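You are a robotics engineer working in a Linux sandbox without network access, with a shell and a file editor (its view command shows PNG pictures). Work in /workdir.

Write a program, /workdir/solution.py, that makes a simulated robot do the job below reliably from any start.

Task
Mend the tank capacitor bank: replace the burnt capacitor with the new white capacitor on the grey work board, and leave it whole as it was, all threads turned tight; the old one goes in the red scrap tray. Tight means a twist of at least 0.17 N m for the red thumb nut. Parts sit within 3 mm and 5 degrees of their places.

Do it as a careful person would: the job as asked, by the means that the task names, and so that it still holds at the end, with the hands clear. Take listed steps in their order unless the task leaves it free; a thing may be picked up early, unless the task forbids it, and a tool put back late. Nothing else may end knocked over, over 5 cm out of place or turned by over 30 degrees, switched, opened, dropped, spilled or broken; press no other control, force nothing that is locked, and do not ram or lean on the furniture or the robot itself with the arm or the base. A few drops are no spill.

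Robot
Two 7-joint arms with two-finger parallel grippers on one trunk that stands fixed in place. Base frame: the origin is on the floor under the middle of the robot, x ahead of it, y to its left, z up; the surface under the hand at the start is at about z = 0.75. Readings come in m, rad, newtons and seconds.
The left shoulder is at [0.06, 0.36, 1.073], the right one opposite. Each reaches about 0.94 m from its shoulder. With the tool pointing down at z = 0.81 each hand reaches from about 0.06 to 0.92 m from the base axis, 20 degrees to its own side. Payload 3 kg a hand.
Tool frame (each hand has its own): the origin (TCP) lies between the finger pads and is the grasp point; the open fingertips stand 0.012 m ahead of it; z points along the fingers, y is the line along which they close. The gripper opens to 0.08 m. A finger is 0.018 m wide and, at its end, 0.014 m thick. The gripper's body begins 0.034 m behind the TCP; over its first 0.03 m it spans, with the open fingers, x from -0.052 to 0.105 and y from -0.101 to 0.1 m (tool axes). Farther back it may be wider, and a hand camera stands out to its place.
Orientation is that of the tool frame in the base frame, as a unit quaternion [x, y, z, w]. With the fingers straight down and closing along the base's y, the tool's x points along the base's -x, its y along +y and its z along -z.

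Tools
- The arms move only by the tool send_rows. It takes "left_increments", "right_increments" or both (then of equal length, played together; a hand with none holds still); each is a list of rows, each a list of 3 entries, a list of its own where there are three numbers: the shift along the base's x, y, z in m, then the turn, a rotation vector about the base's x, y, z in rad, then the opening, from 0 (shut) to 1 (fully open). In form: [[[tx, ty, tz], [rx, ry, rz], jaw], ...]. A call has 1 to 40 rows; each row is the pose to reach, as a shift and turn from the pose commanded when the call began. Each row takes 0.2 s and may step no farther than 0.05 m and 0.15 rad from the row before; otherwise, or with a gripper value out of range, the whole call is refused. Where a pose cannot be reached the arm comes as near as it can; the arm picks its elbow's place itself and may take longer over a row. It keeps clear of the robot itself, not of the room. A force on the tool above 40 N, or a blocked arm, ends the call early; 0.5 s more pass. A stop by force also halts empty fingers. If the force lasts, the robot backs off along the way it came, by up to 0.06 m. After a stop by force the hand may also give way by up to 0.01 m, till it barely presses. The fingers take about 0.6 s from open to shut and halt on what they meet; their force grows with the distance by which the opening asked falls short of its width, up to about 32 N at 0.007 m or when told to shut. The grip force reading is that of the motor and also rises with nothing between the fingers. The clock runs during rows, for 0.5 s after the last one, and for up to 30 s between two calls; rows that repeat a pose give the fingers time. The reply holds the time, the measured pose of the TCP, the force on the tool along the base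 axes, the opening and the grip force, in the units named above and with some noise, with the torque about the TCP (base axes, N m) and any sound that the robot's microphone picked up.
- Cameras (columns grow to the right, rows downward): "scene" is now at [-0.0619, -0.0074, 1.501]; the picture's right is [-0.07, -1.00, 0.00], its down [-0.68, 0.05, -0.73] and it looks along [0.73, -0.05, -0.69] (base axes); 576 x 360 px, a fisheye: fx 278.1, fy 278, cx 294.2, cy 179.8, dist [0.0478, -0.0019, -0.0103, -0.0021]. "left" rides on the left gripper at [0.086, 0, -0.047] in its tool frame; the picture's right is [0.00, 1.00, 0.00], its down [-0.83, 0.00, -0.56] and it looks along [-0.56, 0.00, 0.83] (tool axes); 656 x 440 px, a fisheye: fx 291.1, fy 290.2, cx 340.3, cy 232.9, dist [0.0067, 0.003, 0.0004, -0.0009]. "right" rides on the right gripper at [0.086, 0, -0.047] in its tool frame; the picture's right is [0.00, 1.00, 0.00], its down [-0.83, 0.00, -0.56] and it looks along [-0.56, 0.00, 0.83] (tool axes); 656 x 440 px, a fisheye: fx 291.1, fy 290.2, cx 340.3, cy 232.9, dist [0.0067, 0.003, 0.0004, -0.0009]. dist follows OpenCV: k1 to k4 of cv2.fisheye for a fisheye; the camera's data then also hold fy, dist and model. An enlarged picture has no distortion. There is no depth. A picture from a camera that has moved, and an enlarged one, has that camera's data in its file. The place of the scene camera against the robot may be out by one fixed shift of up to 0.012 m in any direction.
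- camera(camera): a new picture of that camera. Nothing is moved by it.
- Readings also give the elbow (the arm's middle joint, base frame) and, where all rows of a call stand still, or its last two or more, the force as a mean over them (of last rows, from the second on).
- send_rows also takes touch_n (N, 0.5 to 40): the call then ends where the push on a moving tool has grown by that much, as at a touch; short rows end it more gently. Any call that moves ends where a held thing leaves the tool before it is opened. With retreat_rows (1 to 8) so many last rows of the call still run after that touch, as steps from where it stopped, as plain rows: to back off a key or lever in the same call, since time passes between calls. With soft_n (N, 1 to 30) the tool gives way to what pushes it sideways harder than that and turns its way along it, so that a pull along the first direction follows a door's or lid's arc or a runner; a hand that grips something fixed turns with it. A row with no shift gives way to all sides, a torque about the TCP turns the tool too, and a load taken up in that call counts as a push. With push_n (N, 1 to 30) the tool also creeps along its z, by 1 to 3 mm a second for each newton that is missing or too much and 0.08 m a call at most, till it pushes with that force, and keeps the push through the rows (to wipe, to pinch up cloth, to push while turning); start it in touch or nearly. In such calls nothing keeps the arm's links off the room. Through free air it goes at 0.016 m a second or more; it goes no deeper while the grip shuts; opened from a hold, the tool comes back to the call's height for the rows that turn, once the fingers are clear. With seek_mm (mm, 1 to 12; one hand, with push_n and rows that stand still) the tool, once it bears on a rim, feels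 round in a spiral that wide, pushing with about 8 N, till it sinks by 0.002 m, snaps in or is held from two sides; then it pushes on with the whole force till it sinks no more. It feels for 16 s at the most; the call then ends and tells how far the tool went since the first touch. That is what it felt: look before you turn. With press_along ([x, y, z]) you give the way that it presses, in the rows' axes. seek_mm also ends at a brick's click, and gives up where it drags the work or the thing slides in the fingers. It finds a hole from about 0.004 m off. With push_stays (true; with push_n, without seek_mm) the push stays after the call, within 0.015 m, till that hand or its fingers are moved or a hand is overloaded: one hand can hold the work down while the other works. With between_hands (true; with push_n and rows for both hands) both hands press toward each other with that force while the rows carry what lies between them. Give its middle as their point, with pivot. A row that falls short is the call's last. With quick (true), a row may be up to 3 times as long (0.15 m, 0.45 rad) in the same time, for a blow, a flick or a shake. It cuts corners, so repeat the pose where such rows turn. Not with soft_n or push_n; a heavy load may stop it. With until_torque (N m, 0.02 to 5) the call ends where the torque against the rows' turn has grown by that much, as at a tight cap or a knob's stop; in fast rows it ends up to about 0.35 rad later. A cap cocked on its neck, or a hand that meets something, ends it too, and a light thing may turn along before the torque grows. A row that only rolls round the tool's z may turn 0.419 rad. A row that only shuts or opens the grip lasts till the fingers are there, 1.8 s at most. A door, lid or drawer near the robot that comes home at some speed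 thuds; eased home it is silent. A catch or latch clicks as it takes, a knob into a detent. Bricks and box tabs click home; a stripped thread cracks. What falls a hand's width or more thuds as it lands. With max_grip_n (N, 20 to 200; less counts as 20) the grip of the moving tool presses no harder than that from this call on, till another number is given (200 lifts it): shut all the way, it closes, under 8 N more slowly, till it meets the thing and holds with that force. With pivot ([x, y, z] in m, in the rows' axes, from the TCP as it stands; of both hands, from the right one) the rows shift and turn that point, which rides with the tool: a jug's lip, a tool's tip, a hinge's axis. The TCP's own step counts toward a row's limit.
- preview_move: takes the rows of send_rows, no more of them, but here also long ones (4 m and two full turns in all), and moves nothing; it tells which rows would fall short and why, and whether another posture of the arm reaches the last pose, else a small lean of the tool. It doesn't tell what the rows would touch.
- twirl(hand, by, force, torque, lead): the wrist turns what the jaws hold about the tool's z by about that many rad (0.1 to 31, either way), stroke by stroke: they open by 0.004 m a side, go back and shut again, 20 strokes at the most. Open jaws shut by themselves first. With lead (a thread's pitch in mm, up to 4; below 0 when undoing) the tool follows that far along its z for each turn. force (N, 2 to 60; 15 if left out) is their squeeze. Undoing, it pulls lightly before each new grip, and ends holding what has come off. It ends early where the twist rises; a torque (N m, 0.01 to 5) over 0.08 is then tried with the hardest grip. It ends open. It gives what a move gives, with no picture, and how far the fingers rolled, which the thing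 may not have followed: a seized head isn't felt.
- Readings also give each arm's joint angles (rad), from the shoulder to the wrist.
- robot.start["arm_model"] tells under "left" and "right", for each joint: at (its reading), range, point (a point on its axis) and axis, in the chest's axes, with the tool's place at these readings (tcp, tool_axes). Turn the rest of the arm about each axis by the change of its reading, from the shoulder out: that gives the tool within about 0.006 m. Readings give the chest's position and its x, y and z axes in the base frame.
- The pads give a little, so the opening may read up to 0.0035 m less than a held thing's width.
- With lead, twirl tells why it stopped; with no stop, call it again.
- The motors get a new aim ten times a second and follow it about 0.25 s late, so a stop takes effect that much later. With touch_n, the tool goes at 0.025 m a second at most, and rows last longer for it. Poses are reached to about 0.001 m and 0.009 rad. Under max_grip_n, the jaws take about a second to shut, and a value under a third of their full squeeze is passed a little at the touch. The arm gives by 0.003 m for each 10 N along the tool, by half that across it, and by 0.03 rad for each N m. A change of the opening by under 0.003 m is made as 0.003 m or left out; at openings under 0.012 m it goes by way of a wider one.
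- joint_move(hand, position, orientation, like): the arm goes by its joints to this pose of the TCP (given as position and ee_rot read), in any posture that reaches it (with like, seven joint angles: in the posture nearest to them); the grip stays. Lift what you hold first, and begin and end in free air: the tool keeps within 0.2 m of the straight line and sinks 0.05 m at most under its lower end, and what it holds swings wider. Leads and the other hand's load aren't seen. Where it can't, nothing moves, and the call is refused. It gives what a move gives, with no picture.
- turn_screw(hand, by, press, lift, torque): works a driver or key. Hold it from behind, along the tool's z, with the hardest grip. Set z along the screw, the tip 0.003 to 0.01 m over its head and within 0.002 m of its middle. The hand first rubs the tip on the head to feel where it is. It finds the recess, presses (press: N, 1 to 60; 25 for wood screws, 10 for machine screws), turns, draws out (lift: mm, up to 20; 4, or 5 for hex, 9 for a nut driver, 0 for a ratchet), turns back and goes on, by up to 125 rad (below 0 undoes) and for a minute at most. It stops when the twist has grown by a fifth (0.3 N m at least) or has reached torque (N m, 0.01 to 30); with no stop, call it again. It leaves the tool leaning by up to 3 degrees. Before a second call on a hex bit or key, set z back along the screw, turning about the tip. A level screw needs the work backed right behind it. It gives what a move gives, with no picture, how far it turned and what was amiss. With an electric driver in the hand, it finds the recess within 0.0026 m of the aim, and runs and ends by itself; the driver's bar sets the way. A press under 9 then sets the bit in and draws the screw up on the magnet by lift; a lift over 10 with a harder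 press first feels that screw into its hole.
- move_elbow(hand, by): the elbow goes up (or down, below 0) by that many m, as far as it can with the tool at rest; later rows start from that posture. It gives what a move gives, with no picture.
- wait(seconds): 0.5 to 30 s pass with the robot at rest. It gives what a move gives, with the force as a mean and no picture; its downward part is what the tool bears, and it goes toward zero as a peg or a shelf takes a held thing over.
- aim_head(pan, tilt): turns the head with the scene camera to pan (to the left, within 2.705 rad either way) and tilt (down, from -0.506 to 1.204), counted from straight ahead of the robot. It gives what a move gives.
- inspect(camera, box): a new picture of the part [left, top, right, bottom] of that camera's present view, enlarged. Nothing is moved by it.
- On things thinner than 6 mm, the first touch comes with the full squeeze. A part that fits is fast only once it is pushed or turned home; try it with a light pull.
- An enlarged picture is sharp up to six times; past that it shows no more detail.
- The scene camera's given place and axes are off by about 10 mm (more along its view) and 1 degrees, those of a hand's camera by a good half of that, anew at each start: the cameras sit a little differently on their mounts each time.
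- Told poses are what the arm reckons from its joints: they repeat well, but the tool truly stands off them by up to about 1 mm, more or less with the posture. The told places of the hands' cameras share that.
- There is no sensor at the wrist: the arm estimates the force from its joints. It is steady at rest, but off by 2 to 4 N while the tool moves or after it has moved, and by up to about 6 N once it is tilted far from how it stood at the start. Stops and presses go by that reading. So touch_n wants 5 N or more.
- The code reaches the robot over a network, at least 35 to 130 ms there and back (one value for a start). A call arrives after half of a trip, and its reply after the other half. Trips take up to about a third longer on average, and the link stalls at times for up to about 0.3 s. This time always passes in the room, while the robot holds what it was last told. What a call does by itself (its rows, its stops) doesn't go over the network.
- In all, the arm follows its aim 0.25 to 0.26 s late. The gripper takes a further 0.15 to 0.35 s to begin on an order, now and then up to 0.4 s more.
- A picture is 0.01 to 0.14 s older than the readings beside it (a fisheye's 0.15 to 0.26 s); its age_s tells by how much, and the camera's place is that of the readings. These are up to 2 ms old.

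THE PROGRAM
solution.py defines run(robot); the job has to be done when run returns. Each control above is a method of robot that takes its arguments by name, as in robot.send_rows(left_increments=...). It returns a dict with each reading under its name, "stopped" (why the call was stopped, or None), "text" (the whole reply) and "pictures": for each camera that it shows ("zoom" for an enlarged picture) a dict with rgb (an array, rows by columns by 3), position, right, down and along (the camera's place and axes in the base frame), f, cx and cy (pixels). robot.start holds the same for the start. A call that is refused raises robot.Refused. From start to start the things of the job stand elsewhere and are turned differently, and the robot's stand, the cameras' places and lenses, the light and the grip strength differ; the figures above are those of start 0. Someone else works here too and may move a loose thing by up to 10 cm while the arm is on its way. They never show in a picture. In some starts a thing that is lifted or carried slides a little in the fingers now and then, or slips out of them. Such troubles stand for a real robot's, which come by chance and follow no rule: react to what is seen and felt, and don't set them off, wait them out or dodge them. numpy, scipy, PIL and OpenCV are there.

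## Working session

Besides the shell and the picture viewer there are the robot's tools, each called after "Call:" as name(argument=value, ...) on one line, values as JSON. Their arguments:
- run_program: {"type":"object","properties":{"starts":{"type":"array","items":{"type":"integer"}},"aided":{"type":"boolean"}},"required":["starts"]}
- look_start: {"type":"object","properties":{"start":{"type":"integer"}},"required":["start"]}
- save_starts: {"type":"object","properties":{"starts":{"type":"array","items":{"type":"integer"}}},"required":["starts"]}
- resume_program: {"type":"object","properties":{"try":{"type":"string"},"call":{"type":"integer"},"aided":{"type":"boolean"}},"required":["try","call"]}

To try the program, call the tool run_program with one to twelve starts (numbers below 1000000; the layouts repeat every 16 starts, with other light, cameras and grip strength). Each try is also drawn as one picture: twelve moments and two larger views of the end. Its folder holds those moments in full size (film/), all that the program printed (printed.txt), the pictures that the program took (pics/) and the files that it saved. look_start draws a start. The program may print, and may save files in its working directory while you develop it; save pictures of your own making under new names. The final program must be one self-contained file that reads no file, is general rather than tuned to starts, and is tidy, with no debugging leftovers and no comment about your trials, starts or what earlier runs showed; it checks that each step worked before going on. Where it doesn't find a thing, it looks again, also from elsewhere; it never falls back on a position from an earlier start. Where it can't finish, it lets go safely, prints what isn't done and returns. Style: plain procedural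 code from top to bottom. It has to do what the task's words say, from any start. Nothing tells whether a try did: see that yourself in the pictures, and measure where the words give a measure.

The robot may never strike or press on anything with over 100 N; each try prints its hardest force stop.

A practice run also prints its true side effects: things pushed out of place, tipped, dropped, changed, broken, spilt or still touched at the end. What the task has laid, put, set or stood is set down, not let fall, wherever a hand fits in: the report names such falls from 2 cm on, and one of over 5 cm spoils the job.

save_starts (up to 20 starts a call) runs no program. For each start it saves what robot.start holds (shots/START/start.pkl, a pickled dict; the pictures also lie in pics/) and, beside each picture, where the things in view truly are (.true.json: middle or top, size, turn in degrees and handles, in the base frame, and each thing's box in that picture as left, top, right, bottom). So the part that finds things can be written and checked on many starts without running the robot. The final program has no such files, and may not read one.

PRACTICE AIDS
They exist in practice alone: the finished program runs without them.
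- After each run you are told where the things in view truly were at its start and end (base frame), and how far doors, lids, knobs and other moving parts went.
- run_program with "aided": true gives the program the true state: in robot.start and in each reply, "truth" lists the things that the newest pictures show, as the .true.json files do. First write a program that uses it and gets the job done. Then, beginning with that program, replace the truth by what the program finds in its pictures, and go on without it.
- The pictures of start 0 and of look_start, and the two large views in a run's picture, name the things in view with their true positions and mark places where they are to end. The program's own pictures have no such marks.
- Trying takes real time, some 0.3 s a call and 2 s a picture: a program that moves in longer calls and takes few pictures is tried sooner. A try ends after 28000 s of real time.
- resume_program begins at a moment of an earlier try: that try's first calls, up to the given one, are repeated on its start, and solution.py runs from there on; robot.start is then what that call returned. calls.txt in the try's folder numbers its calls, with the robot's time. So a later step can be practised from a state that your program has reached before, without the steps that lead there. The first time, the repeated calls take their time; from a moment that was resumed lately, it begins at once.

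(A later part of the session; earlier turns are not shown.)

Call:
run_program(starts=[1,14,16,17,24,39,48,50,59,67,72,74], aided=true)

```text
start 1: the program ran to its end; ended at 742 s after 362 calls; force stops 0; side effects: none; picture: runs/026_start1/film.png
truly, at the start (base frame, m): white capacitor middle [0.802, 0.095, 0.796], turned -135.0 degrees; white capacitor middle [0.776, 0.069, 0.796], turned -135.0 degrees; white capacitor middle [0.83, 0.013, 0.782], turned -85.0 degrees; white capacitor middle [0.725, 0.018, 0.796], turned -135.0 degrees; copper bus bar middle [0.764, 0.057, 0.824], turned -135.0 degrees; blue spacer sleeve middle [0.823, 0.116, 0.828], turned -135.0 degrees; blue spacer sleeve middle [0.704, -0.003, 0.828], turned -135.0 degrees; yellow guard middle [0.764, 0.057, 0.846], turned -135.0 degrees; red thumb nut middle [0.823, 0.116, 0.847], turned -135.0 degrees; red thumb nut middle [0.704, -0.003, 0.847], turned -135.0 degrees; burnt capacitor middle [0.751, 0.044, 0.796], turned -135.0 degrees; red scrap tray top [0.559, -0.099, 0.76], turned -135.0 degrees; red scrap tray middle [0.559, -0.099, 0.77], turned -135.0 degrees; tank bank leaflet middle [0.83, -0.187, 0.883], turned -136.0 degrees; capacitor bank base middle [0.764, 0.057, 0.806], turned -135.0 degrees; grey work board middle [0.764, 0.057, 0.758], turned -135.0 degrees
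truly, at the end (base frame, m): white capacitor middle [0.803, 0.097, 0.796], turned -136.0 degrees; white capacitor middle [0.778, 0.071, 0.796], turned -135.0 degrees; white capacitor middle [0.752, 0.047, 0.796], turned -145.0 degrees; white capacitor middle [0.727, 0.021, 0.796], turned -135.0 degrees; copper bus bar middle [0.765, 0.06, 0.824], turned -135.0 degrees; blue spacer sleeve middle [0.824, 0.117, 0.828], turned -178.0 degrees; blue spacer sleeve middle [0.705, 0.0, 0.828], turned -174.0 degrees; yellow guard middle [0.765, 0.059, 0.846], turned -136.0 degrees; red thumb nut middle [0.825, 0.118, 0.847], turned 96.0 degrees; red thumb nut middle [0.705, 0.0, 0.847], turned -2.0 degrees; burnt capacitor middle [0.559, -0.099, 0.786], turned -75.0 degrees; red scrap tray top [0.559, -0.099, 0.76], turned -135.0 degrees; capacitor bank base middle [0.765, 0.059, 0.806], turned -135.0 degrees; grey work board middle [0.764, 0.057, 0.758], turned -135.0 degrees; tank bank leaflet middle [0.83, -0.187, 0.883], turned -136.0 degrees; red scrap tray middle [0.559, -0.099, 0.77], turned -135.0 degrees
truly, parts that move: bench supply voltage knob turns from 0 (shut) to 270 (open) degrees: 0 at the start, 0 to 0 on the way, 0 at the end
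Looking for the sleeve 1 again: the fingers met something on their way to it.
The bank is mended.
t 742.2 cpu 17

start 14: the program ran to its end; ended at 717 s after 335 calls; force stops 0; side effects: none; picture: runs/026_start14/film.png
truly, at the start (base frame, m): white capacitor middle [0.802, 0.095, 0.796], turned -135.0 degrees; white capacitor middle [0.776, 0.069, 0.796], turned -135.0 degrees; white capacitor middle [0.744, -0.086, 0.782], turned -149.0 degrees; white capacitor middle [0.725, 0.019, 0.796], turned -135.0 degrees; copper bus bar middle [0.764, 0.057, 0.824], turned -135.0 degrees; blue spacer sleeve middle [0.823, 0.116, 0.828], turned -135.0 degrees; blue spacer sleeve middle [0.704, -0.003, 0.828], turned -135.0 degrees; yellow guard middle [0.764, 0.057, 0.846], turned -135.0 degrees; red thumb nut middle [0.823, 0.116, 0.847], turned -135.0 degrees; red thumb nut middle [0.704, -0.003, 0.847], turned -135.0 degrees; burnt capacitor middle [0.751, 0.044, 0.796], turned -135.0 degrees; red scrap tray top [0.622, -0.136, 0.76], turned -46.0 degrees; tank bank leaflet middle [0.827, -0.183, 0.883], turned -135.0 degrees; red scrap tray middle [0.622, -0.136, 0.77], turned -46.0 degrees; gate transformer board middle [0.838, -0.444, 0.764], turned 40.0 degrees; capacitor bank base middle [0.764, 0.057, 0.806], turned -135.0 degrees
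truly, at the end (base frame, m): white capacitor middle [0.8, 0.096, 0.796], turned -134.0 degrees; white capacitor middle [0.774, 0.07, 0.796], turned -135.0 degrees; white capacitor middle [0.75, 0.045, 0.796], turned 153.0 degrees; white capacitor middle [0.724, 0.019, 0.796], turned -134.0 degrees; copper bus bar middle [0.762, 0.057, 0.824], turned -134.0 degrees; blue spacer sleeve middle [0.821, 0.118, 0.828], turned -168.0 degrees; blue spacer sleeve middle [0.703, -0.002, 0.828], turned -164.0 degrees; yellow guard middle [0.761, 0.058, 0.846], turned -135.0 degrees; red thumb nut middle [0.82, 0.118, 0.847], turned 99.0 degrees; red thumb nut middle [0.703, -0.002, 0.847], turned 58.0 degrees; burnt capacitor middle [0.622, -0.138, 0.786], turned -79.0 degrees; red scrap tray top [0.622, -0.136, 0.76], turned -46.0 degrees; capacitor bank base middle [0.761, 0.058, 0.806], turned -134.0 degrees; grey work board middle [0.764, 0.056, 0.758], turned -135.0 degrees; tank bank leaflet middle [0.827, -0.183, 0.883], turned -135.0 degrees; red scrap tray middle [0.622, -0.136, 0.77], turned -46.0 degrees
The bank is mended.
t 717.2 cpu 15

start 16: the program ran to its end; ended at 711 s after 325 calls; force stops 0; side effects: none; picture: runs/026_start16/film.png
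truly, at the start (base frame, m): white capacitor middle [0.802, 0.095, 0.796], turned -135.0 degrees; white capacitor middle [0.776, 0.069, 0.796], turned -135.0 degrees; white capacitor middle [0.697, 0.091, 0.782], turned -169.0 degrees; white capacitor middle [0.725, 0.019, 0.796], turned -135.0 degrees; copper bus bar middle [0.764, 0.057, 0.824], turned -135.0 degrees; blue spacer sleeve middle [0.823, 0.116, 0.828], turned -135.0 degrees; blue spacer sleeve middle [0.704, -0.003, 0.828], turned -135.0 degrees; yellow guard middle [0.764, 0.057, 0.846], turned -135.0 degrees; red thumb nut middle [0.823, 0.116, 0.847], turned -135.0 degrees; red thumb nut middle [0.704, -0.003, 0.847], turned -135.0 degrees; burnt capacitor middle [0.751, 0.044, 0.796], turned -135.0 degrees; red scrap tray top [0.641, -0.112, 0.76], turned -99.0 degrees; red scrap tray middle [0.641, -0.112, 0.77], turned -99.0 degrees; tank bank leaflet middle [0.827, -0.183, 0.883], turned -135.0 degrees
truly, at the end (base frame, m): white capacitor middle [0.804, 0.095, 0.796], turned -135.0 degrees; white capacitor middle [0.778, 0.07, 0.796], turned -135.0 degrees; white capacitor middle [0.753, 0.045, 0.796], turned -95.0 degrees; white capacitor middle [0.727, 0.02, 0.796], turned -135.0 degrees; copper bus bar middle [0.765, 0.058, 0.824], turned -135.0 degrees; blue spacer sleeve middle [0.825, 0.116, 0.828], turned 178.0 degrees; blue spacer sleeve middle [0.706, -0.002, 0.828], turned 179.0 degrees; yellow guard middle [0.765, 0.057, 0.846], turned -136.0 degrees; red thumb nut middle [0.825, 0.116, 0.847], turned 101.0 degrees; red thumb nut middle [0.705, -0.002, 0.847], turned 88.0 degrees; burnt capacitor middle [0.642, -0.112, 0.786], turned -77.0 degrees; red scrap tray top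 [0.641, -0.112, 0.76], turned -99.0 degrees; capacitor bank base middle [0.765, 0.057, 0.806], turned -135.0 degrees; grey work board middle [0.764, 0.057, 0.758], turned -135.0 degrees; red scrap tray middle [0.641, -0.112, 0.77], turned -99.0 degrees; tank bank leaflet middle [0.827, -0.183, 0.883], turned -135.0 degrees
The bank is mended.
t 711.1 cpu 14

start 17: the program ran to its end; ended at 820 s after 388 calls; force stops 0; side effects: none; picture: runs/026_start17/film.png
truly, at the start (base frame, m): white capacitor middle [0.802, 0.095, 0.796], turned -135.0 degrees; white capacitor middle [0.776, 0.069, 0.796], turned -135.0 degrees; white capacitor middle [0.83, 0.013, 0.782], turned -85.0 degrees; white capacitor middle [0.725, 0.019, 0.796], turned -135.0 degrees; copper bus bar middle [0.764, 0.057, 0.824], turned -135.0 degrees; blue spacer sleeve middle [0.823, 0.116, 0.828], turned -135.0 degrees; blue spacer sleeve middle [0.704, -0.003, 0.828], turned -135.0 degrees; yellow guard middle [0.764, 0.057, 0.846], turned -135.0 degrees; red thumb nut middle [0.823, 0.116, 0.847], turned -135.0 degrees; red thumb nut middle [0.704, -0.003, 0.847], turned -135.0 degrees; burnt capacitor middle [0.751, 0.044, 0.796], turned -135.0 degrees; red scrap tray top [0.559, -0.099, 0.76], turned -135.0 degrees; red scrap tray middle [0.559, -0.099, 0.77], turned -135.0 degrees; capacitor bank base middle [0.764, 0.057, 0.806], turned -135.0 degrees; grey work board middle [0.764, 0.057, 0.758], turned -135.0 degrees; tank bank leaflet middle [0.83, -0.187, 0.883], turned -136.0 degrees
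truly, at the end (base frame, m): white capacitor middle [0.802, 0.098, 0.796], turned -134.0 degrees; white capacitor middle [0.777, 0.072, 0.796], turned -134.0 degrees; white capacitor middle [0.752, 0.046, 0.796], turned -144.0 degrees; white capacitor middle [0.727, 0.021, 0.796], turned -134.0 degrees; copper bus bar middle [0.765, 0.059, 0.824], turned -134.0 degrees; blue spacer sleeve middle [0.706, -0.001, 0.828], turned 176.0 degrees; yellow guard middle [0.764, 0.059, 0.846], turned -134.0 degrees; red thumb nut middle [0.823, 0.12, 0.847], turned 101.0 degrees; red thumb nut middle [0.706, -0.001, 0.847], turned 55.0 degrees; burnt capacitor middle [0.561, -0.099, 0.786], turned -75.0 degrees; red scrap tray top [0.559, -0.099, 0.76], turned -135.0 degrees; capacitor bank base middle [0.764, 0.059, 0.806], turned -134.0 degrees; grey work board middle [0.764, 0.056, 0.758], turned -135.0 degrees; tank bank leaflet middle [0.83, -0.187, 0.883], turned -136.0 degrees; red scrap tray middle [0.559, -0.099, 0.77], turned -135.0 degrees; supply lead plug middle [0.98, 0.032, 0.753], turned -135.0 degrees
truly, parts that move: bench supply voltage knob turns from 0 (shut) to 270 (open) degrees: 0 at the start, 0 to 0 on the way, 0 at the end
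Looking for the nut 1 again: it slipped out of the fingers.
The bank is mended.
t 819.7 cpu 33

start 24: the program ran to its end; ended at 568 s after 170 calls; force stops 0; side effects: none; picture: runs/026_start24/film.png
truly, at the start (base frame, m): white capacitor middle [0.802, 0.095, 0.796], turned -135.0 degrees; white capacitor middle [0.776, 0.069, 0.796], turned -135.0 degrees; white capacitor middle [0.654, -0.026, 0.782], turned 121.0 degrees; white capacitor middle [0.725, 0.019, 0.796], turned -135.0 degrees; copper bus bar middle [0.764, 0.057, 0.824], turned -135.0 degrees; blue spacer sleeve middle [0.823, 0.116, 0.828], turned -135.0 degrees; blue spacer sleeve middle [0.704, -0.003, 0.828], turned -135.0 degrees; yellow guard middle [0.764, 0.057, 0.846], turned -135.0 degrees; red thumb nut middle [0.823, 0.116, 0.847], turned -135.0 degrees; red thumb nut middle [0.704, -0.003, 0.847], turned -135.0 degrees; burnt capacitor middle [0.751, 0.044, 0.796], turned -135.0 degrees; red scrap tray top [0.559, -0.099, 0.76], turned -135.0 degrees; red scrap tray middle [0.559, -0.099, 0.77], turned -135.0 degrees; tank bank leaflet middle [0.827, -0.183, 0.883], turned -135.0 degrees; capacitor bank base middle [0.764, 0.057, 0.806], turned -135.0 degrees; grey work board middle [0.764, 0.057, 0.758], turned -135.0 degrees
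truly, at the end (base frame, m): white capacitor middle [0.802, 0.095, 0.796], turned -135.0 degrees; white capacitor middle [0.777, 0.07, 0.796], turned -135.0 degrees; white capacitor middle [0.654, -0.026, 0.782], turned 121.0 degrees; white capacitor middle [0.726, 0.019, 0.796], turned -135.0 degrees; copper bus bar middle [0.764, 0.057, 0.824], turned -135.0 degrees; blue spacer sleeve middle [0.823, 0.116, 0.828], turned -135.0 degrees; blue spacer sleeve middle [0.704, -0.002, 0.828], turned -136.0 degrees; yellow guard middle [0.671, 0.141, 0.761], turned -139.0 degrees; red thumb nut middle [0.775, 0.182, 0.762], turned 100.0 degrees; red thumb nut middle [0.641, 0.045, 0.762], turned 118.0 degrees; burnt capacitor middle [0.751, 0.044, 0.796], turned -135.0 degrees; red scrap tray top [0.559, -0.099, 0.76], turned -135.0 degrees; capacitor bank base middle [0.764, 0.057, 0.806], turned -135.0 degrees; grey work board middle [0.764, 0.057, 0.758], turned -135.0 degrees; red scrap tray middle [0.559, -0.099, 0.77], turned -135.0 degrees; tank bank leaflet middle [0.827, -0.183, 0.883], turned -135.0 degrees
truly, parts that move: bench supply voltage knob turns from 0 (shut) to 270 (open) degrees: 0 at the start, 0 to 0 on the way, 0 at the end
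Looking for the guard again: it slipped out of the fingers.
Looking for the guard again: there was no room for the fingers round it.
Looking for the guard again: there was no room for the fingers round it.
Looking for the guard again: there was no room for the fingers round it.
Looking for the guard again: there was no room for the fingers round it.
Looking for the guard again: there was no room for the fingers round it.
Looking for the guard again: there was no room for the fingers round it.
Looking for the guard again: there was no room for the fingers round it.
Looking for the guard again: there was no room for the fingers round it.
Looking for the guard again: there was no room for the fingers round it.
Stopped: the guard does not go where it belongs. Not done: taking the bank apart, putting the burnt capacitor in the tray, fitting the new capacitor, putting the bank together, tightening the nuts.
t 568.0 cpu 247

start 39: the program ran to its end; ended at 741 s after 340 calls; force stops 0; side effects: none; picture: runs/026_start39/film.png
truly, at the start (base frame, m): white capacitor middle [0.802, 0.095, 0.796], turned -135.0 degrees; white capacitor middle [0.776, 0.069, 0.796], turned -135.0 degrees; white capacitor middle [0.641, -0.027, 0.782], turned 0.0 degrees; white capacitor middle [0.725, 0.019, 0.796], turned -135.0 degrees; copper bus bar middle [0.764, 0.057, 0.824], turned -135.0 degrees; blue spacer sleeve middle [0.704, -0.003, 0.828], turned -135.0 degrees; yellow guard middle [0.764, 0.057, 0.846], turned -135.0 degrees; red thumb nut middle [0.823, 0.116, 0.847], turned -135.0 degrees; red thumb nut middle [0.704, -0.003, 0.847], turned -135.0 degrees; burnt capacitor middle [0.751, 0.044, 0.796], turned -135.0 degrees; red scrap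 tray top [0.559, -0.099, 0.76], turned -135.0 degrees; red scrap tray middle [0.559, -0.099, 0.77], turned -135.0 degrees; tank bank leaflet middle [0.816, -0.204, 0.883], turned -135.0 degrees; gate transformer board middle [0.838, -0.444, 0.764], turned 40.0 degrees; capacitor bank base middle [0.764, 0.057, 0.806], turned -135.0 degrees; grey work board middle [0.764, 0.057, 0.758], turned -135.0 degrees
truly, at the end (base frame, m): white capacitor middle [0.802, 0.095, 0.796], turned -135.0 degrees; white capacitor middle [0.776, 0.07, 0.796], turned -135.0 degrees; white capacitor middle [0.751, 0.044, 0.796], turned -75.0 degrees; white capacitor middle [0.726, 0.019, 0.796], turned -135.0 degrees; copper bus bar middle [0.764, 0.057, 0.824], turned -135.0 degrees; blue spacer sleeve middle [0.823, 0.116, 0.828], turned -180.0 degrees; blue spacer sleeve middle [0.703, -0.001, 0.828], turned 179.0 degrees; yellow guard middle [0.763, 0.057, 0.846], turned -136.0 degrees; red thumb nut middle [0.823, 0.117, 0.847], turned 51.0 degrees; red thumb nut middle [0.704, -0.002, 0.847], turned 53.0 degrees; burnt capacitor middle [0.561, -0.101, 0.786], turned -77.0 degrees; red scrap tray top [0.559, -0.099, 0.76], turned -135.0 degrees; capacitor bank base middle [0.763, 0.057, 0.806], turned -135.0 degrees; grey work board middle [0.764, 0.057, 0.758], turned -135.0 degrees; tank bank leaflet middle [0.816, -0.204, 0.883], turned -135.0 degrees; red scrap tray middle [0.559, -0.099, 0.77], turned -135.0 degrees
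truly, parts that move: bench supply current limit knob turns from 0 (shut) to 270 (open) degrees: 135 at the start, 135 to 135 on the way, 135 at the end
Looking for the nut 1 again: it slipped out of the fingers.
The bank is mended.
t 740.9 cpu 17

start 48: the program ran to its end; ended at 743 s after 340 calls; force stops 0; side effects: none; picture: runs/026_start48/film.png
truly, at the start (base frame, m): white capacitor middle [0.802, 0.095, 0.796], turned -135.0 degrees; white capacitor middle [0.776, 0.069, 0.796], turned -135.0 degrees; white capacitor middle [0.697, 0.091, 0.782], turned -169.0 degrees; white capacitor middle [0.725, 0.019, 0.796], turned -135.0 degrees; copper bus bar middle [0.764, 0.057, 0.824], turned -135.0 degrees; blue spacer sleeve middle [0.704, -0.003, 0.828], turned -135.0 degrees; yellow guard middle [0.764, 0.057, 0.846], turned -135.0 degrees; red thumb nut middle [0.823, 0.116, 0.847], turned -135.0 degrees; red thumb nut middle [0.704, -0.003, 0.847], turned -135.0 degrees; burnt capacitor middle [0.751, 0.044, 0.796], turned -135.0 degrees; red scrap tray top [0.641, -0.112, 0.76], turned -99.0 degrees; red scrap tray middle [0.641, -0.112, 0.77], turned -99.0 degrees; tank bank leaflet middle [0.827, -0.183, 0.883], turned -135.0 degrees
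truly, at the end (base frame, m): white capacitor middle [0.804, 0.095, 0.796], turned -134.0 degrees; white capacitor middle [0.778, 0.069, 0.796], turned -135.0 degrees; white capacitor middle [0.753, 0.044, 0.796], turned 131.0 degrees; white capacitor middle [0.728, 0.018, 0.796], turned -135.0 degrees; copper bus bar middle [0.765, 0.056, 0.824], turned -134.0 degrees; blue spacer sleeve middle [0.824, 0.116, 0.828], turned -158.0 degrees; blue spacer sleeve middle [0.706, -0.003, 0.828], turned 180.0 degrees; yellow guard middle [0.765, 0.056, 0.846], turned -135.0 degrees; red thumb nut middle [0.824, 0.116, 0.847], turned 57.0 degrees; red thumb nut middle [0.706, -0.003, 0.847], turned 89.0 degrees; burnt capacitor middle [0.642, -0.111, 0.786], turned -75.0 degrees; red scrap tray top [0.641, -0.112, 0.76], turned -99.0 degrees; capacitor bank base middle [0.765, 0.057, 0.806], turned -135.0 degrees; grey work board middle [0.764, 0.057, 0.758], turned -135.0 degrees; tank bank leaflet middle [0.827, -0.183, 0.883], turned -135.0 degrees; red scrap tray middle [0.641, -0.112, 0.77], turned -99.0 degrees
truly, parts that move: bench supply current limit knob turns from 0 (shut) to 270 (open) degrees: 135 at the start, 135 to 135 on the way, 135 at the end
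The bank is mended.
t 742.6 cpu 14

start 50: the program ran to its end; ended at 742 s after 352 calls; force stops 0; side effects: none; picture: runs/026_start50/film.png
truly, at the start (base frame, m): white capacitor middle [0.802, 0.095, 0.796], turned -135.0 degrees; white capacitor middle [0.776, 0.069, 0.796], turned -135.0 degrees; white capacitor middle [0.667, -0.073, 0.782], turned 123.0 degrees; white capacitor middle [0.725, 0.019, 0.796], turned -135.0 degrees; copper bus bar middle [0.764, 0.057, 0.824], turned -135.0 degrees; blue spacer sleeve middle [0.823, 0.116, 0.828], turned -135.0 degrees; blue spacer sleeve middle [0.704, -0.003, 0.828], turned -135.0 degrees; yellow guard middle [0.764, 0.057, 0.846], turned -135.0 degrees; red thumb nut middle [0.823, 0.116, 0.847], turned -135.0 degrees; red thumb nut middle [0.704, -0.003, 0.847], turned -135.0 degrees; burnt capacitor middle [0.751, 0.044, 0.796], turned -135.0 degrees; red scrap tray top [0.559, -0.099, 0.76], turned -135.0 degrees; red scrap tray middle [0.559, -0.099, 0.77], turned -135.0 degrees; tank bank leaflet middle [0.827, -0.183, 0.883], turned -135.0 degrees; capacitor bank base middle [0.764, 0.057, 0.806], turned -135.0 degrees; grey work board middle [0.764, 0.057, 0.758], turned -135.0 degrees
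truly, at the end (base frame, m): white capacitor middle [0.804, 0.098, 0.796], turned -135.0 degrees; white capacitor middle [0.778, 0.072, 0.796], turned -135.0 degrees; white capacitor middle [0.753, 0.047, 0.796], turned -161.0 degrees; white capacitor middle [0.727, 0.021, 0.796], turned -135.0 degrees; copper bus bar middle [0.765, 0.06, 0.824], turned -135.0 degrees; blue spacer sleeve middle [0.825, 0.119, 0.828], turned -168.0 degrees; blue spacer sleeve middle [0.705, 0.0, 0.828], turned -166.0 degrees; yellow guard middle [0.765, 0.06, 0.846], turned -136.0 degrees; red thumb nut middle [0.824, 0.119, 0.847], turned 100.0 degrees; red thumb nut middle [0.706, 0.0, 0.847], turned 93.0 degrees; burnt capacitor middle [0.56, -0.1, 0.786], turned -75.0 degrees; red scrap tray top [0.559, -0.099, 0.76], turned -135.0 degrees; capacitor bank base middle [0.765, 0.06, 0.806], turned -135.0 degrees; grey work board middle [0.764, 0.057, 0.758], turned -135.0 degrees; tank bank leaflet middle [0.827, -0.183, 0.883], turned -135.0 degrees; red scrap tray middle [0.559, -0.099, 0.77], turned -135.0 degrees
truly, parts that move: bench supply voltage knob turns from 0 (shut) to 270 (open) degrees: 0 at the start, 0 to 0 on the way, 0 at the end
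The bank is mended.
t 742.1 cpu 16

start 59: the program ran to its end; ended at 519 s after 171 calls; force stops 0; side effects: none; picture: runs/026_start59/film.png
truly, at the start (base frame, m): white capacitor middle [0.802, 0.095, 0.796], turned -135.0 degrees; white capacitor middle [0.776, 0.069, 0.796], turned -135.0 degrees; white capacitor middle [0.709, 0.117, 0.782], turned -99.0 degrees; white capacitor middle [0.725, 0.019, 0.796], turned -135.0 degrees; copper bus bar middle [0.764, 0.057, 0.824], turned -135.0 degrees; blue spacer sleeve middle [0.823, 0.116, 0.828], turned -135.0 degrees; blue spacer sleeve middle [0.704, -0.003, 0.828], turned -135.0 degrees; yellow guard middle [0.764, 0.057, 0.846], turned -135.0 degrees; red thumb nut middle [0.823, 0.116, 0.847], turned -135.0 degrees; red thumb nut middle [0.704, -0.003, 0.847], turned -135.0 degrees; burnt capacitor middle [0.751, 0.044, 0.796], turned -135.0 degrees; red scrap tray top [0.559, -0.099, 0.76], turned -135.0 degrees; tank bank leaflet middle [0.817, -0.196, 0.883], turned -137.0 degrees; red scrap tray middle [0.559, -0.099, 0.77], turned -135.0 degrees; capacitor bank base middle [0.764, 0.057, 0.806], turned -135.0 degrees; grey work board middle [0.764, 0.057, 0.758], turned -135.0 degrees
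truly, at the end (base frame, m): white capacitor middle [0.803, 0.095, 0.796], turned -135.0 degrees; white capacitor middle [0.777, 0.07, 0.796], turned -135.0 degrees; white capacitor middle [0.704, 0.12, 0.782], turned -100.0 degrees; white capacitor middle [0.726, 0.019, 0.796], turned -135.0 degrees; copper bus bar middle [0.764, 0.057, 0.824], turned -135.0 degrees; blue spacer sleeve middle [0.824, 0.116, 0.828], turned -135.0 degrees; blue spacer sleeve middle [0.704, -0.002, 0.828], turned -135.0 degrees; yellow guard middle [0.725, 0.103, 0.767], turned -135.0 degrees; red thumb nut middle [0.775, 0.182, 0.762], turned 55.0 degrees; red thumb nut middle [0.64, 0.046, 0.762], turned 156.0 degrees; burnt capacitor middle [0.751, 0.045, 0.796], turned -135.0 degrees; red scrap tray top [0.559, -0.099, 0.76], turned -135.0 degrees; capacitor bank base middle [0.764, 0.057, 0.806], turned -135.0 degrees; grey work board middle [0.764, 0.057, 0.758], turned -135.0 degrees; tank bank leaflet middle [0.817, -0.196, 0.883], turned -137.0 degrees; red scrap tray middle [0.559, -0.099, 0.77], turned -135.0 degrees
truly, parts that move: bench supply voltage knob turns from 0 (shut) to 270 (open) degrees: 0 at the start, 0 to 0 on the way, 0 at the end
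Looking for the guard again: it slipped out of the fingers.
Looking for the guard again: there was no room for the fingers round it.
Looking for the guard again: there was no room for the fingers round it.
Looking for the guard again: there was no room for the fingers round it.
Looking for the guard again: there was no room for the fingers round it.
Looking for the guard again: there was no room for the fingers round it.
Looking for the guard again: there was no room for the fingers round it.
Looking for the guard again: there was no room for the fingers round it.
Looking for the guard again: there was no room for the fingers round it.
Looking for the guard again: there was no room for the fingers round it.
Stopped: the guard does not go where it belongs. Not done: taking the bank apart, putting the burnt capacitor in the tray, fitting the new capacitor, putting the bank together, tightening the nuts.
t 519.2 cpu 194

start 67: the program ran to its end; ended at 727 s after 342 calls; force stops 0; side effects: none; picture: runs/026_start67/film.png
truly, at the start (base frame, m): white capacitor middle [0.802, 0.095, 0.796], turned -135.0 degrees; white capacitor middle [0.776, 0.069, 0.796], turned -135.0 degrees; white capacitor middle [0.645, -0.123, 0.782], turned 136.0 degrees; white capacitor middle [0.725, 0.019, 0.796], turned -135.0 degrees; copper bus bar middle [0.764, 0.057, 0.824], turned -135.0 degrees; blue spacer sleeve middle [0.823, 0.116, 0.828], turned -135.0 degrees; blue spacer sleeve middle [0.704, -0.003, 0.828], turned -135.0 degrees; yellow guard middle [0.764, 0.057, 0.846], turned -135.0 degrees; red thumb nut middle [0.823, 0.116, 0.847], turned -135.0 degrees; red thumb nut middle [0.704, -0.003, 0.847], turned -135.0 degrees; burnt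 capacitor middle [0.751, 0.044, 0.796], turned -135.0 degrees; red scrap tray top [0.559, -0.099, 0.76], turned -135.0 degrees; tank bank leaflet middle [0.827, -0.183, 0.883], turned -135.0 degrees; red scrap tray middle [0.559, -0.099, 0.77], turned -135.0 degrees; capacitor bank base middle [0.764, 0.057, 0.806], turned -135.0 degrees; grey work board middle [0.764, 0.057, 0.758], turned -135.0 degrees
truly, at the end (base frame, m): white capacitor middle [0.802, 0.095, 0.796], turned -135.0 degrees; white capacitor middle [0.777, 0.069, 0.796], turned -135.0 degrees; white capacitor middle [0.752, 0.044, 0.796], turned -144.0 degrees; white capacitor middle [0.727, 0.018, 0.796], turned -134.0 degrees; copper bus bar middle [0.765, 0.057, 0.824], turned -134.0 degrees; blue spacer sleeve middle [0.824, 0.116, 0.828], turned -180.0 degrees; blue spacer sleeve middle [0.706, -0.002, 0.828], turned -179.0 degrees; yellow guard middle [0.764, 0.056, 0.846], turned -135.0 degrees; red thumb nut middle [0.824, 0.116, 0.847], turned 100.0 degrees; red thumb nut middle [0.705, -0.003, 0.847], turned 49.0 degrees; burnt capacitor middle [0.56, -0.101, 0.786], turned -76.0 degrees; red scrap tray top [0.559, -0.1, 0.76], turned -135.0 degrees; capacitor bank base middle [0.765, 0.057, 0.806], turned -135.0 degrees; grey work board middle [0.764, 0.056, 0.758], turned -135.0 degrees; tank bank leaflet middle [0.827, -0.183, 0.883], turned -135.0 degrees; red scrap tray middle [0.559, -0.1, 0.77], turned -135.0 degrees
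The bank is mended.
t 726.7 cpu 15

start 72: the program ran to its end; ended at 739 s after 333 calls; force stops 0; side effects: none; picture: runs/026_start72/film.png
truly, at the start (base frame, m): white capacitor middle [0.802, 0.095, 0.796], turned -135.0 degrees; white capacitor middle [0.776, 0.069, 0.796], turned -135.0 degrees; white capacitor middle [0.654, -0.026, 0.782], turned 121.0 degrees; white capacitor middle [0.725, 0.019, 0.796], turned -135.0 degrees; copper bus bar middle [0.764, 0.057, 0.824], turned -135.0 degrees; blue spacer sleeve middle [0.823, 0.116, 0.828], turned -135.0 degrees; blue spacer sleeve middle [0.704, -0.003, 0.828], turned -135.0 degrees; yellow guard middle [0.764, 0.057, 0.846], turned -135.0 degrees; red thumb nut middle [0.823, 0.116, 0.847], turned -135.0 degrees; red thumb nut middle [0.704, -0.003, 0.847], turned -135.0 degrees; burnt capacitor middle [0.751, 0.044, 0.796], turned -135.0 degrees; red scrap tray top [0.559, -0.099, 0.76], turned -135.0 degrees; tank bank leaflet middle [0.827, -0.183, 0.883], turned -135.0 degrees; red scrap tray middle [0.559, -0.099, 0.77], turned -135.0 degrees; capacitor bank base middle [0.764, 0.057, 0.806], turned -135.0 degrees; grey work board middle [0.764, 0.057, 0.758], turned -135.0 degrees
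truly, at the end (base frame, m): white capacitor middle [0.802, 0.094, 0.796], turned -135.0 degrees; white capacitor middle [0.777, 0.068, 0.796], turned -135.0 degrees; white capacitor middle [0.751, 0.043, 0.796], turned 31.0 degrees; white capacitor middle [0.726, 0.017, 0.796], turned -135.0 degrees; copper bus bar middle [0.765, 0.055, 0.824], turned -135.0 degrees; blue spacer sleeve middle [0.824, 0.114, 0.828], turned -179.0 degrees; blue spacer sleeve middle [0.705, -0.004, 0.828], turned 179.0 degrees; yellow guard middle [0.764, 0.055, 0.846], turned -135.0 degrees; red thumb nut middle [0.823, 0.115, 0.847], turned 100.0 degrees; red thumb nut middle [0.705, -0.004, 0.847], turned 56.0 degrees; burnt capacitor middle [0.56, -0.098, 0.786], turned 165.0 degrees; red scrap tray top [0.559, -0.099, 0.76], turned -135.0 degrees; capacitor bank base middle [0.764, 0.055, 0.806], turned -135.0 degrees; grey work board middle [0.764, 0.057, 0.758], turned -135.0 degrees; tank bank leaflet middle [0.827, -0.183, 0.883], turned -135.0 degrees; red scrap tray middle [0.559, -0.099, 0.77], turned -135.0 degrees
truly, parts that move: bench supply voltage knob turns from 0 (shut) to 270 (open) degrees: 0 at the start, 0 to 0 on the way, 0 at the end
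The bank is mended.
t 739.3 cpu 14

start 74: the program ran to its end; ended at 724 s after 328 calls; force stops 0; side effects: none; picture: runs/026_start74/film.png
truly, at the start (base frame, m): white capacitor middle [0.802, 0.095, 0.796], turned -135.0 degrees; white capacitor middle [0.776, 0.069, 0.796], turned -135.0 degrees; white capacitor middle [0.752, 0.147, 0.782], turned 106.0 degrees; white capacitor middle [0.725, 0.019, 0.796], turned -135.0 degrees; copper bus bar middle [0.764, 0.057, 0.824], turned -135.0 degrees; blue spacer sleeve middle [0.704, -0.003, 0.828], turned -135.0 degrees; yellow guard middle [0.764, 0.057, 0.846], turned -135.0 degrees; red thumb nut middle [0.823, 0.116, 0.847], turned -135.0 degrees; red thumb nut middle [0.704, -0.003, 0.847], turned -135.0 degrees; burnt capacitor middle [0.751, 0.044, 0.796], turned -135.0 degrees; red scrap tray top [0.559, -0.099, 0.76], turned -135.0 degrees; red scrap tray middle [0.559, -0.099, 0.77], turned -135.0 degrees; tank bank leaflet middle [0.821, -0.193, 0.883], turned -136.0 degrees; capacitor bank base middle [0.764, 0.057, 0.806], turned -135.0 degrees
truly, at the end (base frame, m): white capacitor middle [0.801, 0.096, 0.796], turned -134.0 degrees; white capacitor middle [0.776, 0.07, 0.796], turned -134.0 degrees; white capacitor middle [0.751, 0.044, 0.796], turned 47.0 degrees; white capacitor middle [0.726, 0.019, 0.796], turned -134.0 degrees; copper bus bar middle [0.763, 0.058, 0.824], turned -134.0 degrees; blue spacer sleeve middle [0.822, 0.118, 0.828], turned -179.0 degrees; blue spacer sleeve middle [0.705, -0.003, 0.827], turned -179.0 degrees; yellow guard middle [0.763, 0.057, 0.846], turned -134.0 degrees; red thumb nut middle [0.822, 0.118, 0.847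], turned 42.0 degrees; red thumb nut middle [0.705, -0.003, 0.847], turned -83.0 degrees; burnt capacitor middle [0.56, -0.1, 0.786], turned -75.0 degrees; red scrap tray top [0.559, -0.099, 0.76], turned -135.0 degrees; capacitor bank base middle [0.763, 0.058, 0.806], turned -134.0 degrees; grey work board middle [0.764, 0.056, 0.758], turned -135.0 degrees; tank bank leaflet middle [0.821, -0.193, 0.883], turned -136.0 degrees; red scrap tray middle [0.559, -0.099, 0.77], turned -135.0 degrees
truly, parts that move: bench supply current limit knob turns from 0 (shut) to 270 (open) degrees: 135 at the start, 135 to 135 on the way, 135 at the end
The bank is mended.
t 724.1 cpu 14
```

```bash
cd /workdir && cat src/d_plan.py
```

```text
# ---------------------------------------------------------------- planning

def hand_fits(frame, width, heights, margin=MARGIN):
    """Whether the hand can be here, both open and shut on a part of this width."""
    return (clearance(carry(frame, hand_points(width + FINGER_ROOM)), heights) > margin
            and clearance(carry(frame, hand_points(width)), heights) > margin
            and reachable(frame))


def arm_agrees(frame):
    """Asks the robot about a pose that leans so far that a joint's limit may forbid it."""
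    if lean_of(frame) > np.pi - 0.2:
        return True
    start = tool()
    rows = [row(p[:3, 3] - start[:3, 3], turn_between(start, p)) for p in path(start, frame, 0.1, 0.5)]
    return "fall short" not in world["robot"].preview_move(left_increments=rows)["text"]


def grasps(thing):
    """Tool poses that would hold the thing, each with a cost that is low for a plain, deep grip."""
    kind, frame = thing["shape"], thing["pose"]
    basis, headings = np.eye(4), working_heading() + TURNS_OF_THE_WRIST
    if kind["form"] == "strip":
        basis = pose(turn=UP * yaw_of(frame)) @ pose(turn=(0, -np.arcsin(frame[2, 0]), 0))
        headings = (-np.pi / 2, np.pi / 2)
    elif abs(frame[2, 2]) < 0.99:
        headings = np.arctan2(frame[1, 2], frame[0, 2]) + np.array([0, np.pi])
    depths, rises = (0.009,), (0.005, 0.0075, 0.0102, 0.0128)
    if lean_of(frame) > STEEP:
        depths, rises = (0.009, 0.003, -0.002, kind["top"] / 2, kind["top"] - 0.009), rises[:2]
    options = []
    for heading, tilt in product(headings, np.arange(-11, 8) * 0.075):
        turned = basis @ hand_pose((0, 0, 0), heading, tilt)
        cost = slant_of(inv(turned) @ frame) + 0.15 * abs(wrap(yaw_of(turned) + np.pi - working_heading()))
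        for depth, rise in product(depths, rises):
            grasp = turned.copy()
            grasp[:3, 3] = carry(frame, (0, 0, kind["top"] - depth)) + UP * rise
            options.append((cost + 15 * rise + 10 * abs(depth - 0.009), grasp))
    return options


def way_in(thing, grasp, heights):
    """The pose to which the open hand can come straight down, to go on along its fingers to the
    grasp; None if the thing itself, or anything on this height map, is in the way."""
    points = hand_points(thing["shape"]["width"] + FINGER_ROOM)
    if depth_in(carry(grasp, points), thing) < -MARGIN:
        for entry in (grasp, grasp @ pose(UP * -0.025)):
            if clearance(carry(entry, points), heights) > MARGIN:
                return entry
    return None


def resting_turns(thing, target):
    """Ways in which the thing may be turned when it is let go: upright, or else leaning ever more.

    A leaning part falls toward upright when let go, if it leans less than it takes to topple it.
    """
    holder, slant = inv(thing["grip"]), slant_of(thing["grip"])
    closing = holder[:3, 1] * np.copysign(1, holder[:3, 1] @ np.cross(UP, holder[:3, 2]))
    if is_seat(target):
        leans = [0] if slant < STEEP else []
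    else:
        leans = (0, np.pi / 2) if target == "tray" else np.arange(0, slant + 0.01, 0.05)
    for lean in leans:
        turned = pose(turn=closing * lean)
        if thing["shape"]["form"] == "strip":
            owner = world["base"] if is_seat(target) else world["board"]
            spins = [yaw_of(owner["pose"]) - yaw_of(turned)]
        else:
            present = yaw_of(turned @ holder) + np.pi
            spins = working_heading() - present + TURNS_OF_THE_WRIST
        yield [nudged(turned, turn=UP * spin) for spin in spins]


def free_spots(thing, target, heights):
    """Points at which the thing could rest at the target, the handiest first."""
    kind = thing["shape"]
    if is_seat(target):
        return [seat_pose(target)[:3, 3]]
    if target == "tray":
        steps = sorted(product((0, 0.018, -0.018), repeat=2), key=norm)
        return [carry(world["tray"]["pose"], (x, y, 0.004)) for x, y in steps]
    length, width = np.ptp(kind["bulk"][:, :2], axis=0) + 0.011
    side = np.sign(carry(inv(world["board"]["pose"]), thing["pose"][:3, 3])[0])
    near, spots = np.multiply(kind["parking"], (side, 1)), []
    if thing["toppled"] or target == "aside":
        near, length, width = OPEN_GROUND, length + 0.025, width + 0.025
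    footprint = np.array([(x, y, 0) for x in np.linspace(-length / 2, length / 2, int(length / 0.005) + 2)
                          for y in np.linspace(-width / 2, width / 2, int(width / 0.005) + 2)])
    grid = product(np.arange(-20, 14) * 0.016, (0.157, 0.138, 0.12, 0.08, 0.04, 0.0, -0.04, -0.08))
    for x, y in sorted(grid, key=lambda xy: norm(np.subtract(xy, near) * (1, 2))):
        points = carry(world["board"]["pose"], footprint + (x, y, 0))
        floors = floor_under(points, heights)
        if np.ptp(floors) < 0.001 and floors[0] < points[0, 2] + 0.001:
            spots.append(np.r_[points[:, :2].mean(0), floors[0]])
    return spots[:60]


def plan_release(thing, target):
    """A tool pose at which the thing, held as it is, rests at the target; None if there is none."""
    heights = relief(others(thing))
    spots = free_spots(thing, target, heights)
    for room, margin in [*product(ROOMS, [MARGIN]), (0, -MARGIN)]:
        release = release_at(thing, target, spots, widened(heights, room), margin)
        if release is not None:
            return release
    return None


def release_at(thing, target, spots, heights, margin):
    """The first tool pose that rests the held thing on one of the spots with room for the hand, or None."""
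    kind, to_tool = thing["shape"], inv(thing["grip"])
    for turns in resting_turns(thing, target):
        body = carry(turns[0], kind["bulk"])[:, 2].min()
        if carry(turns[0] @ to_tool, hand_points(kind["width"]))[:, 2].min() < body + margin:
            continue
        for spot, turned in product(spots, turns):
            middle = carry(turned, (0, 0, kind["top"] / 2))
            release = nudged(turned, spot - np.r_[middle[:2], body]) @ to_tool
            if hand_fits(release, kind["width"], heights, margin) and arm_agrees(release):
                return release
    return None


def plan_grasp(thing, target):
    """A tool pose at which the thing can be gripped and from which it can reach the target."""
    kind, bare, with_it = thing["shape"], relief(others(thing)), relief(others(thing) + [thing])
    spots, maps, tried = free_spots(thing, target, bare), {room: widened(bare, room) for room in ROOMS}, set()
    for (_, grasp), room in sorted(product(grasps(thing), ROOMS), key=lambda way: way[0][0] + ROOMS[way[1]]):
        grip = inv(grasp) @ thing["pose"]
        holding = (room, *np.round(grip[:3, 2:], 3).ravel())
        if holding in tried or not hand_fits(grasp, kind["width"], maps[room]):
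            continue
        if way_in(thing, grasp, with_it) is None:
            continue
        if release_at(dict(thing, grip=grip), target, spots, maps[room], MARGIN) is None:
            tried.add(holding)
        elif arm_agrees(grasp):
            return grasp
    return None


def blocker_of(thing):
    """A loose part but for which the thing could be gripped, and that can be moved; None if there is none."""
    for other in neighbours(thing):
        kept, other["pose"] = other["pose"], None
        blocks = plan_grasp(thing, "parked") is not None
        other["pose"] = kept
        if blocks and plan_grasp(other, "aside") is not None:
            return other
    return None


def plan_drag(thing):
    """A tool pose with the shut fingertips on top of the thing, and a shift that would draw it to
    where it can be gripped; None if there is none."""
    heights, bulk = relief(others(thing)), carry(thing["pose"], thing["shape"]["bulk"])
    top = bulk[bulk[:, 2] > bulk[:, 2].max() - 0.001].mean(0)
    for length, turn in product((0.03, 0.018, 0.05, 0.08), (0, 1, -1, 2, -2)):
        shift = carry(pose(turn=UP * (working_heading() + turn * np.pi / 4)), (-length, 0, 0))
        gaps = [clearance(bulk + share * shift, heights) for share in (0.25, 0.5, 0.75, 1)]
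        drawn = dict(thing, pose=nudged(thing["pose"], shift - UP * gaps[-1]))
        if min(gaps) < -0.003 or plan_grasp(drawn, "parked") is None:
            continue
        for tilt, spin in product(sorted(np.arange(-10, 9) * 0.075, key=abs), TURNS_OF_THE_WRIST):
            touch = hand_pose((0, 0, 0), working_heading() + spin, tilt)
            touch = nudged(touch, top - carry(touch, (0.009 * np.sign(tilt), 0, FINGERTIP)))
            if all(hand_fits(nudged(touch, share * shift), 0, heights) for share in (0, 0.5, 1)):
                if arm_agrees(touch):
                    return touch, shift
    return None


def plan_turn(nut, end):
    """The tool pose round a nut on its stud, with the wrist this far (-1 to 1) along its range."""
    spot = nudged(nut["pose"], UP * (NUT["top"] + 0.003))
    return drawn_in([hand_pose(spot[:3, 3], middle_heading(spot) + end * WRIST_SWEEP / 2)])[0]
```

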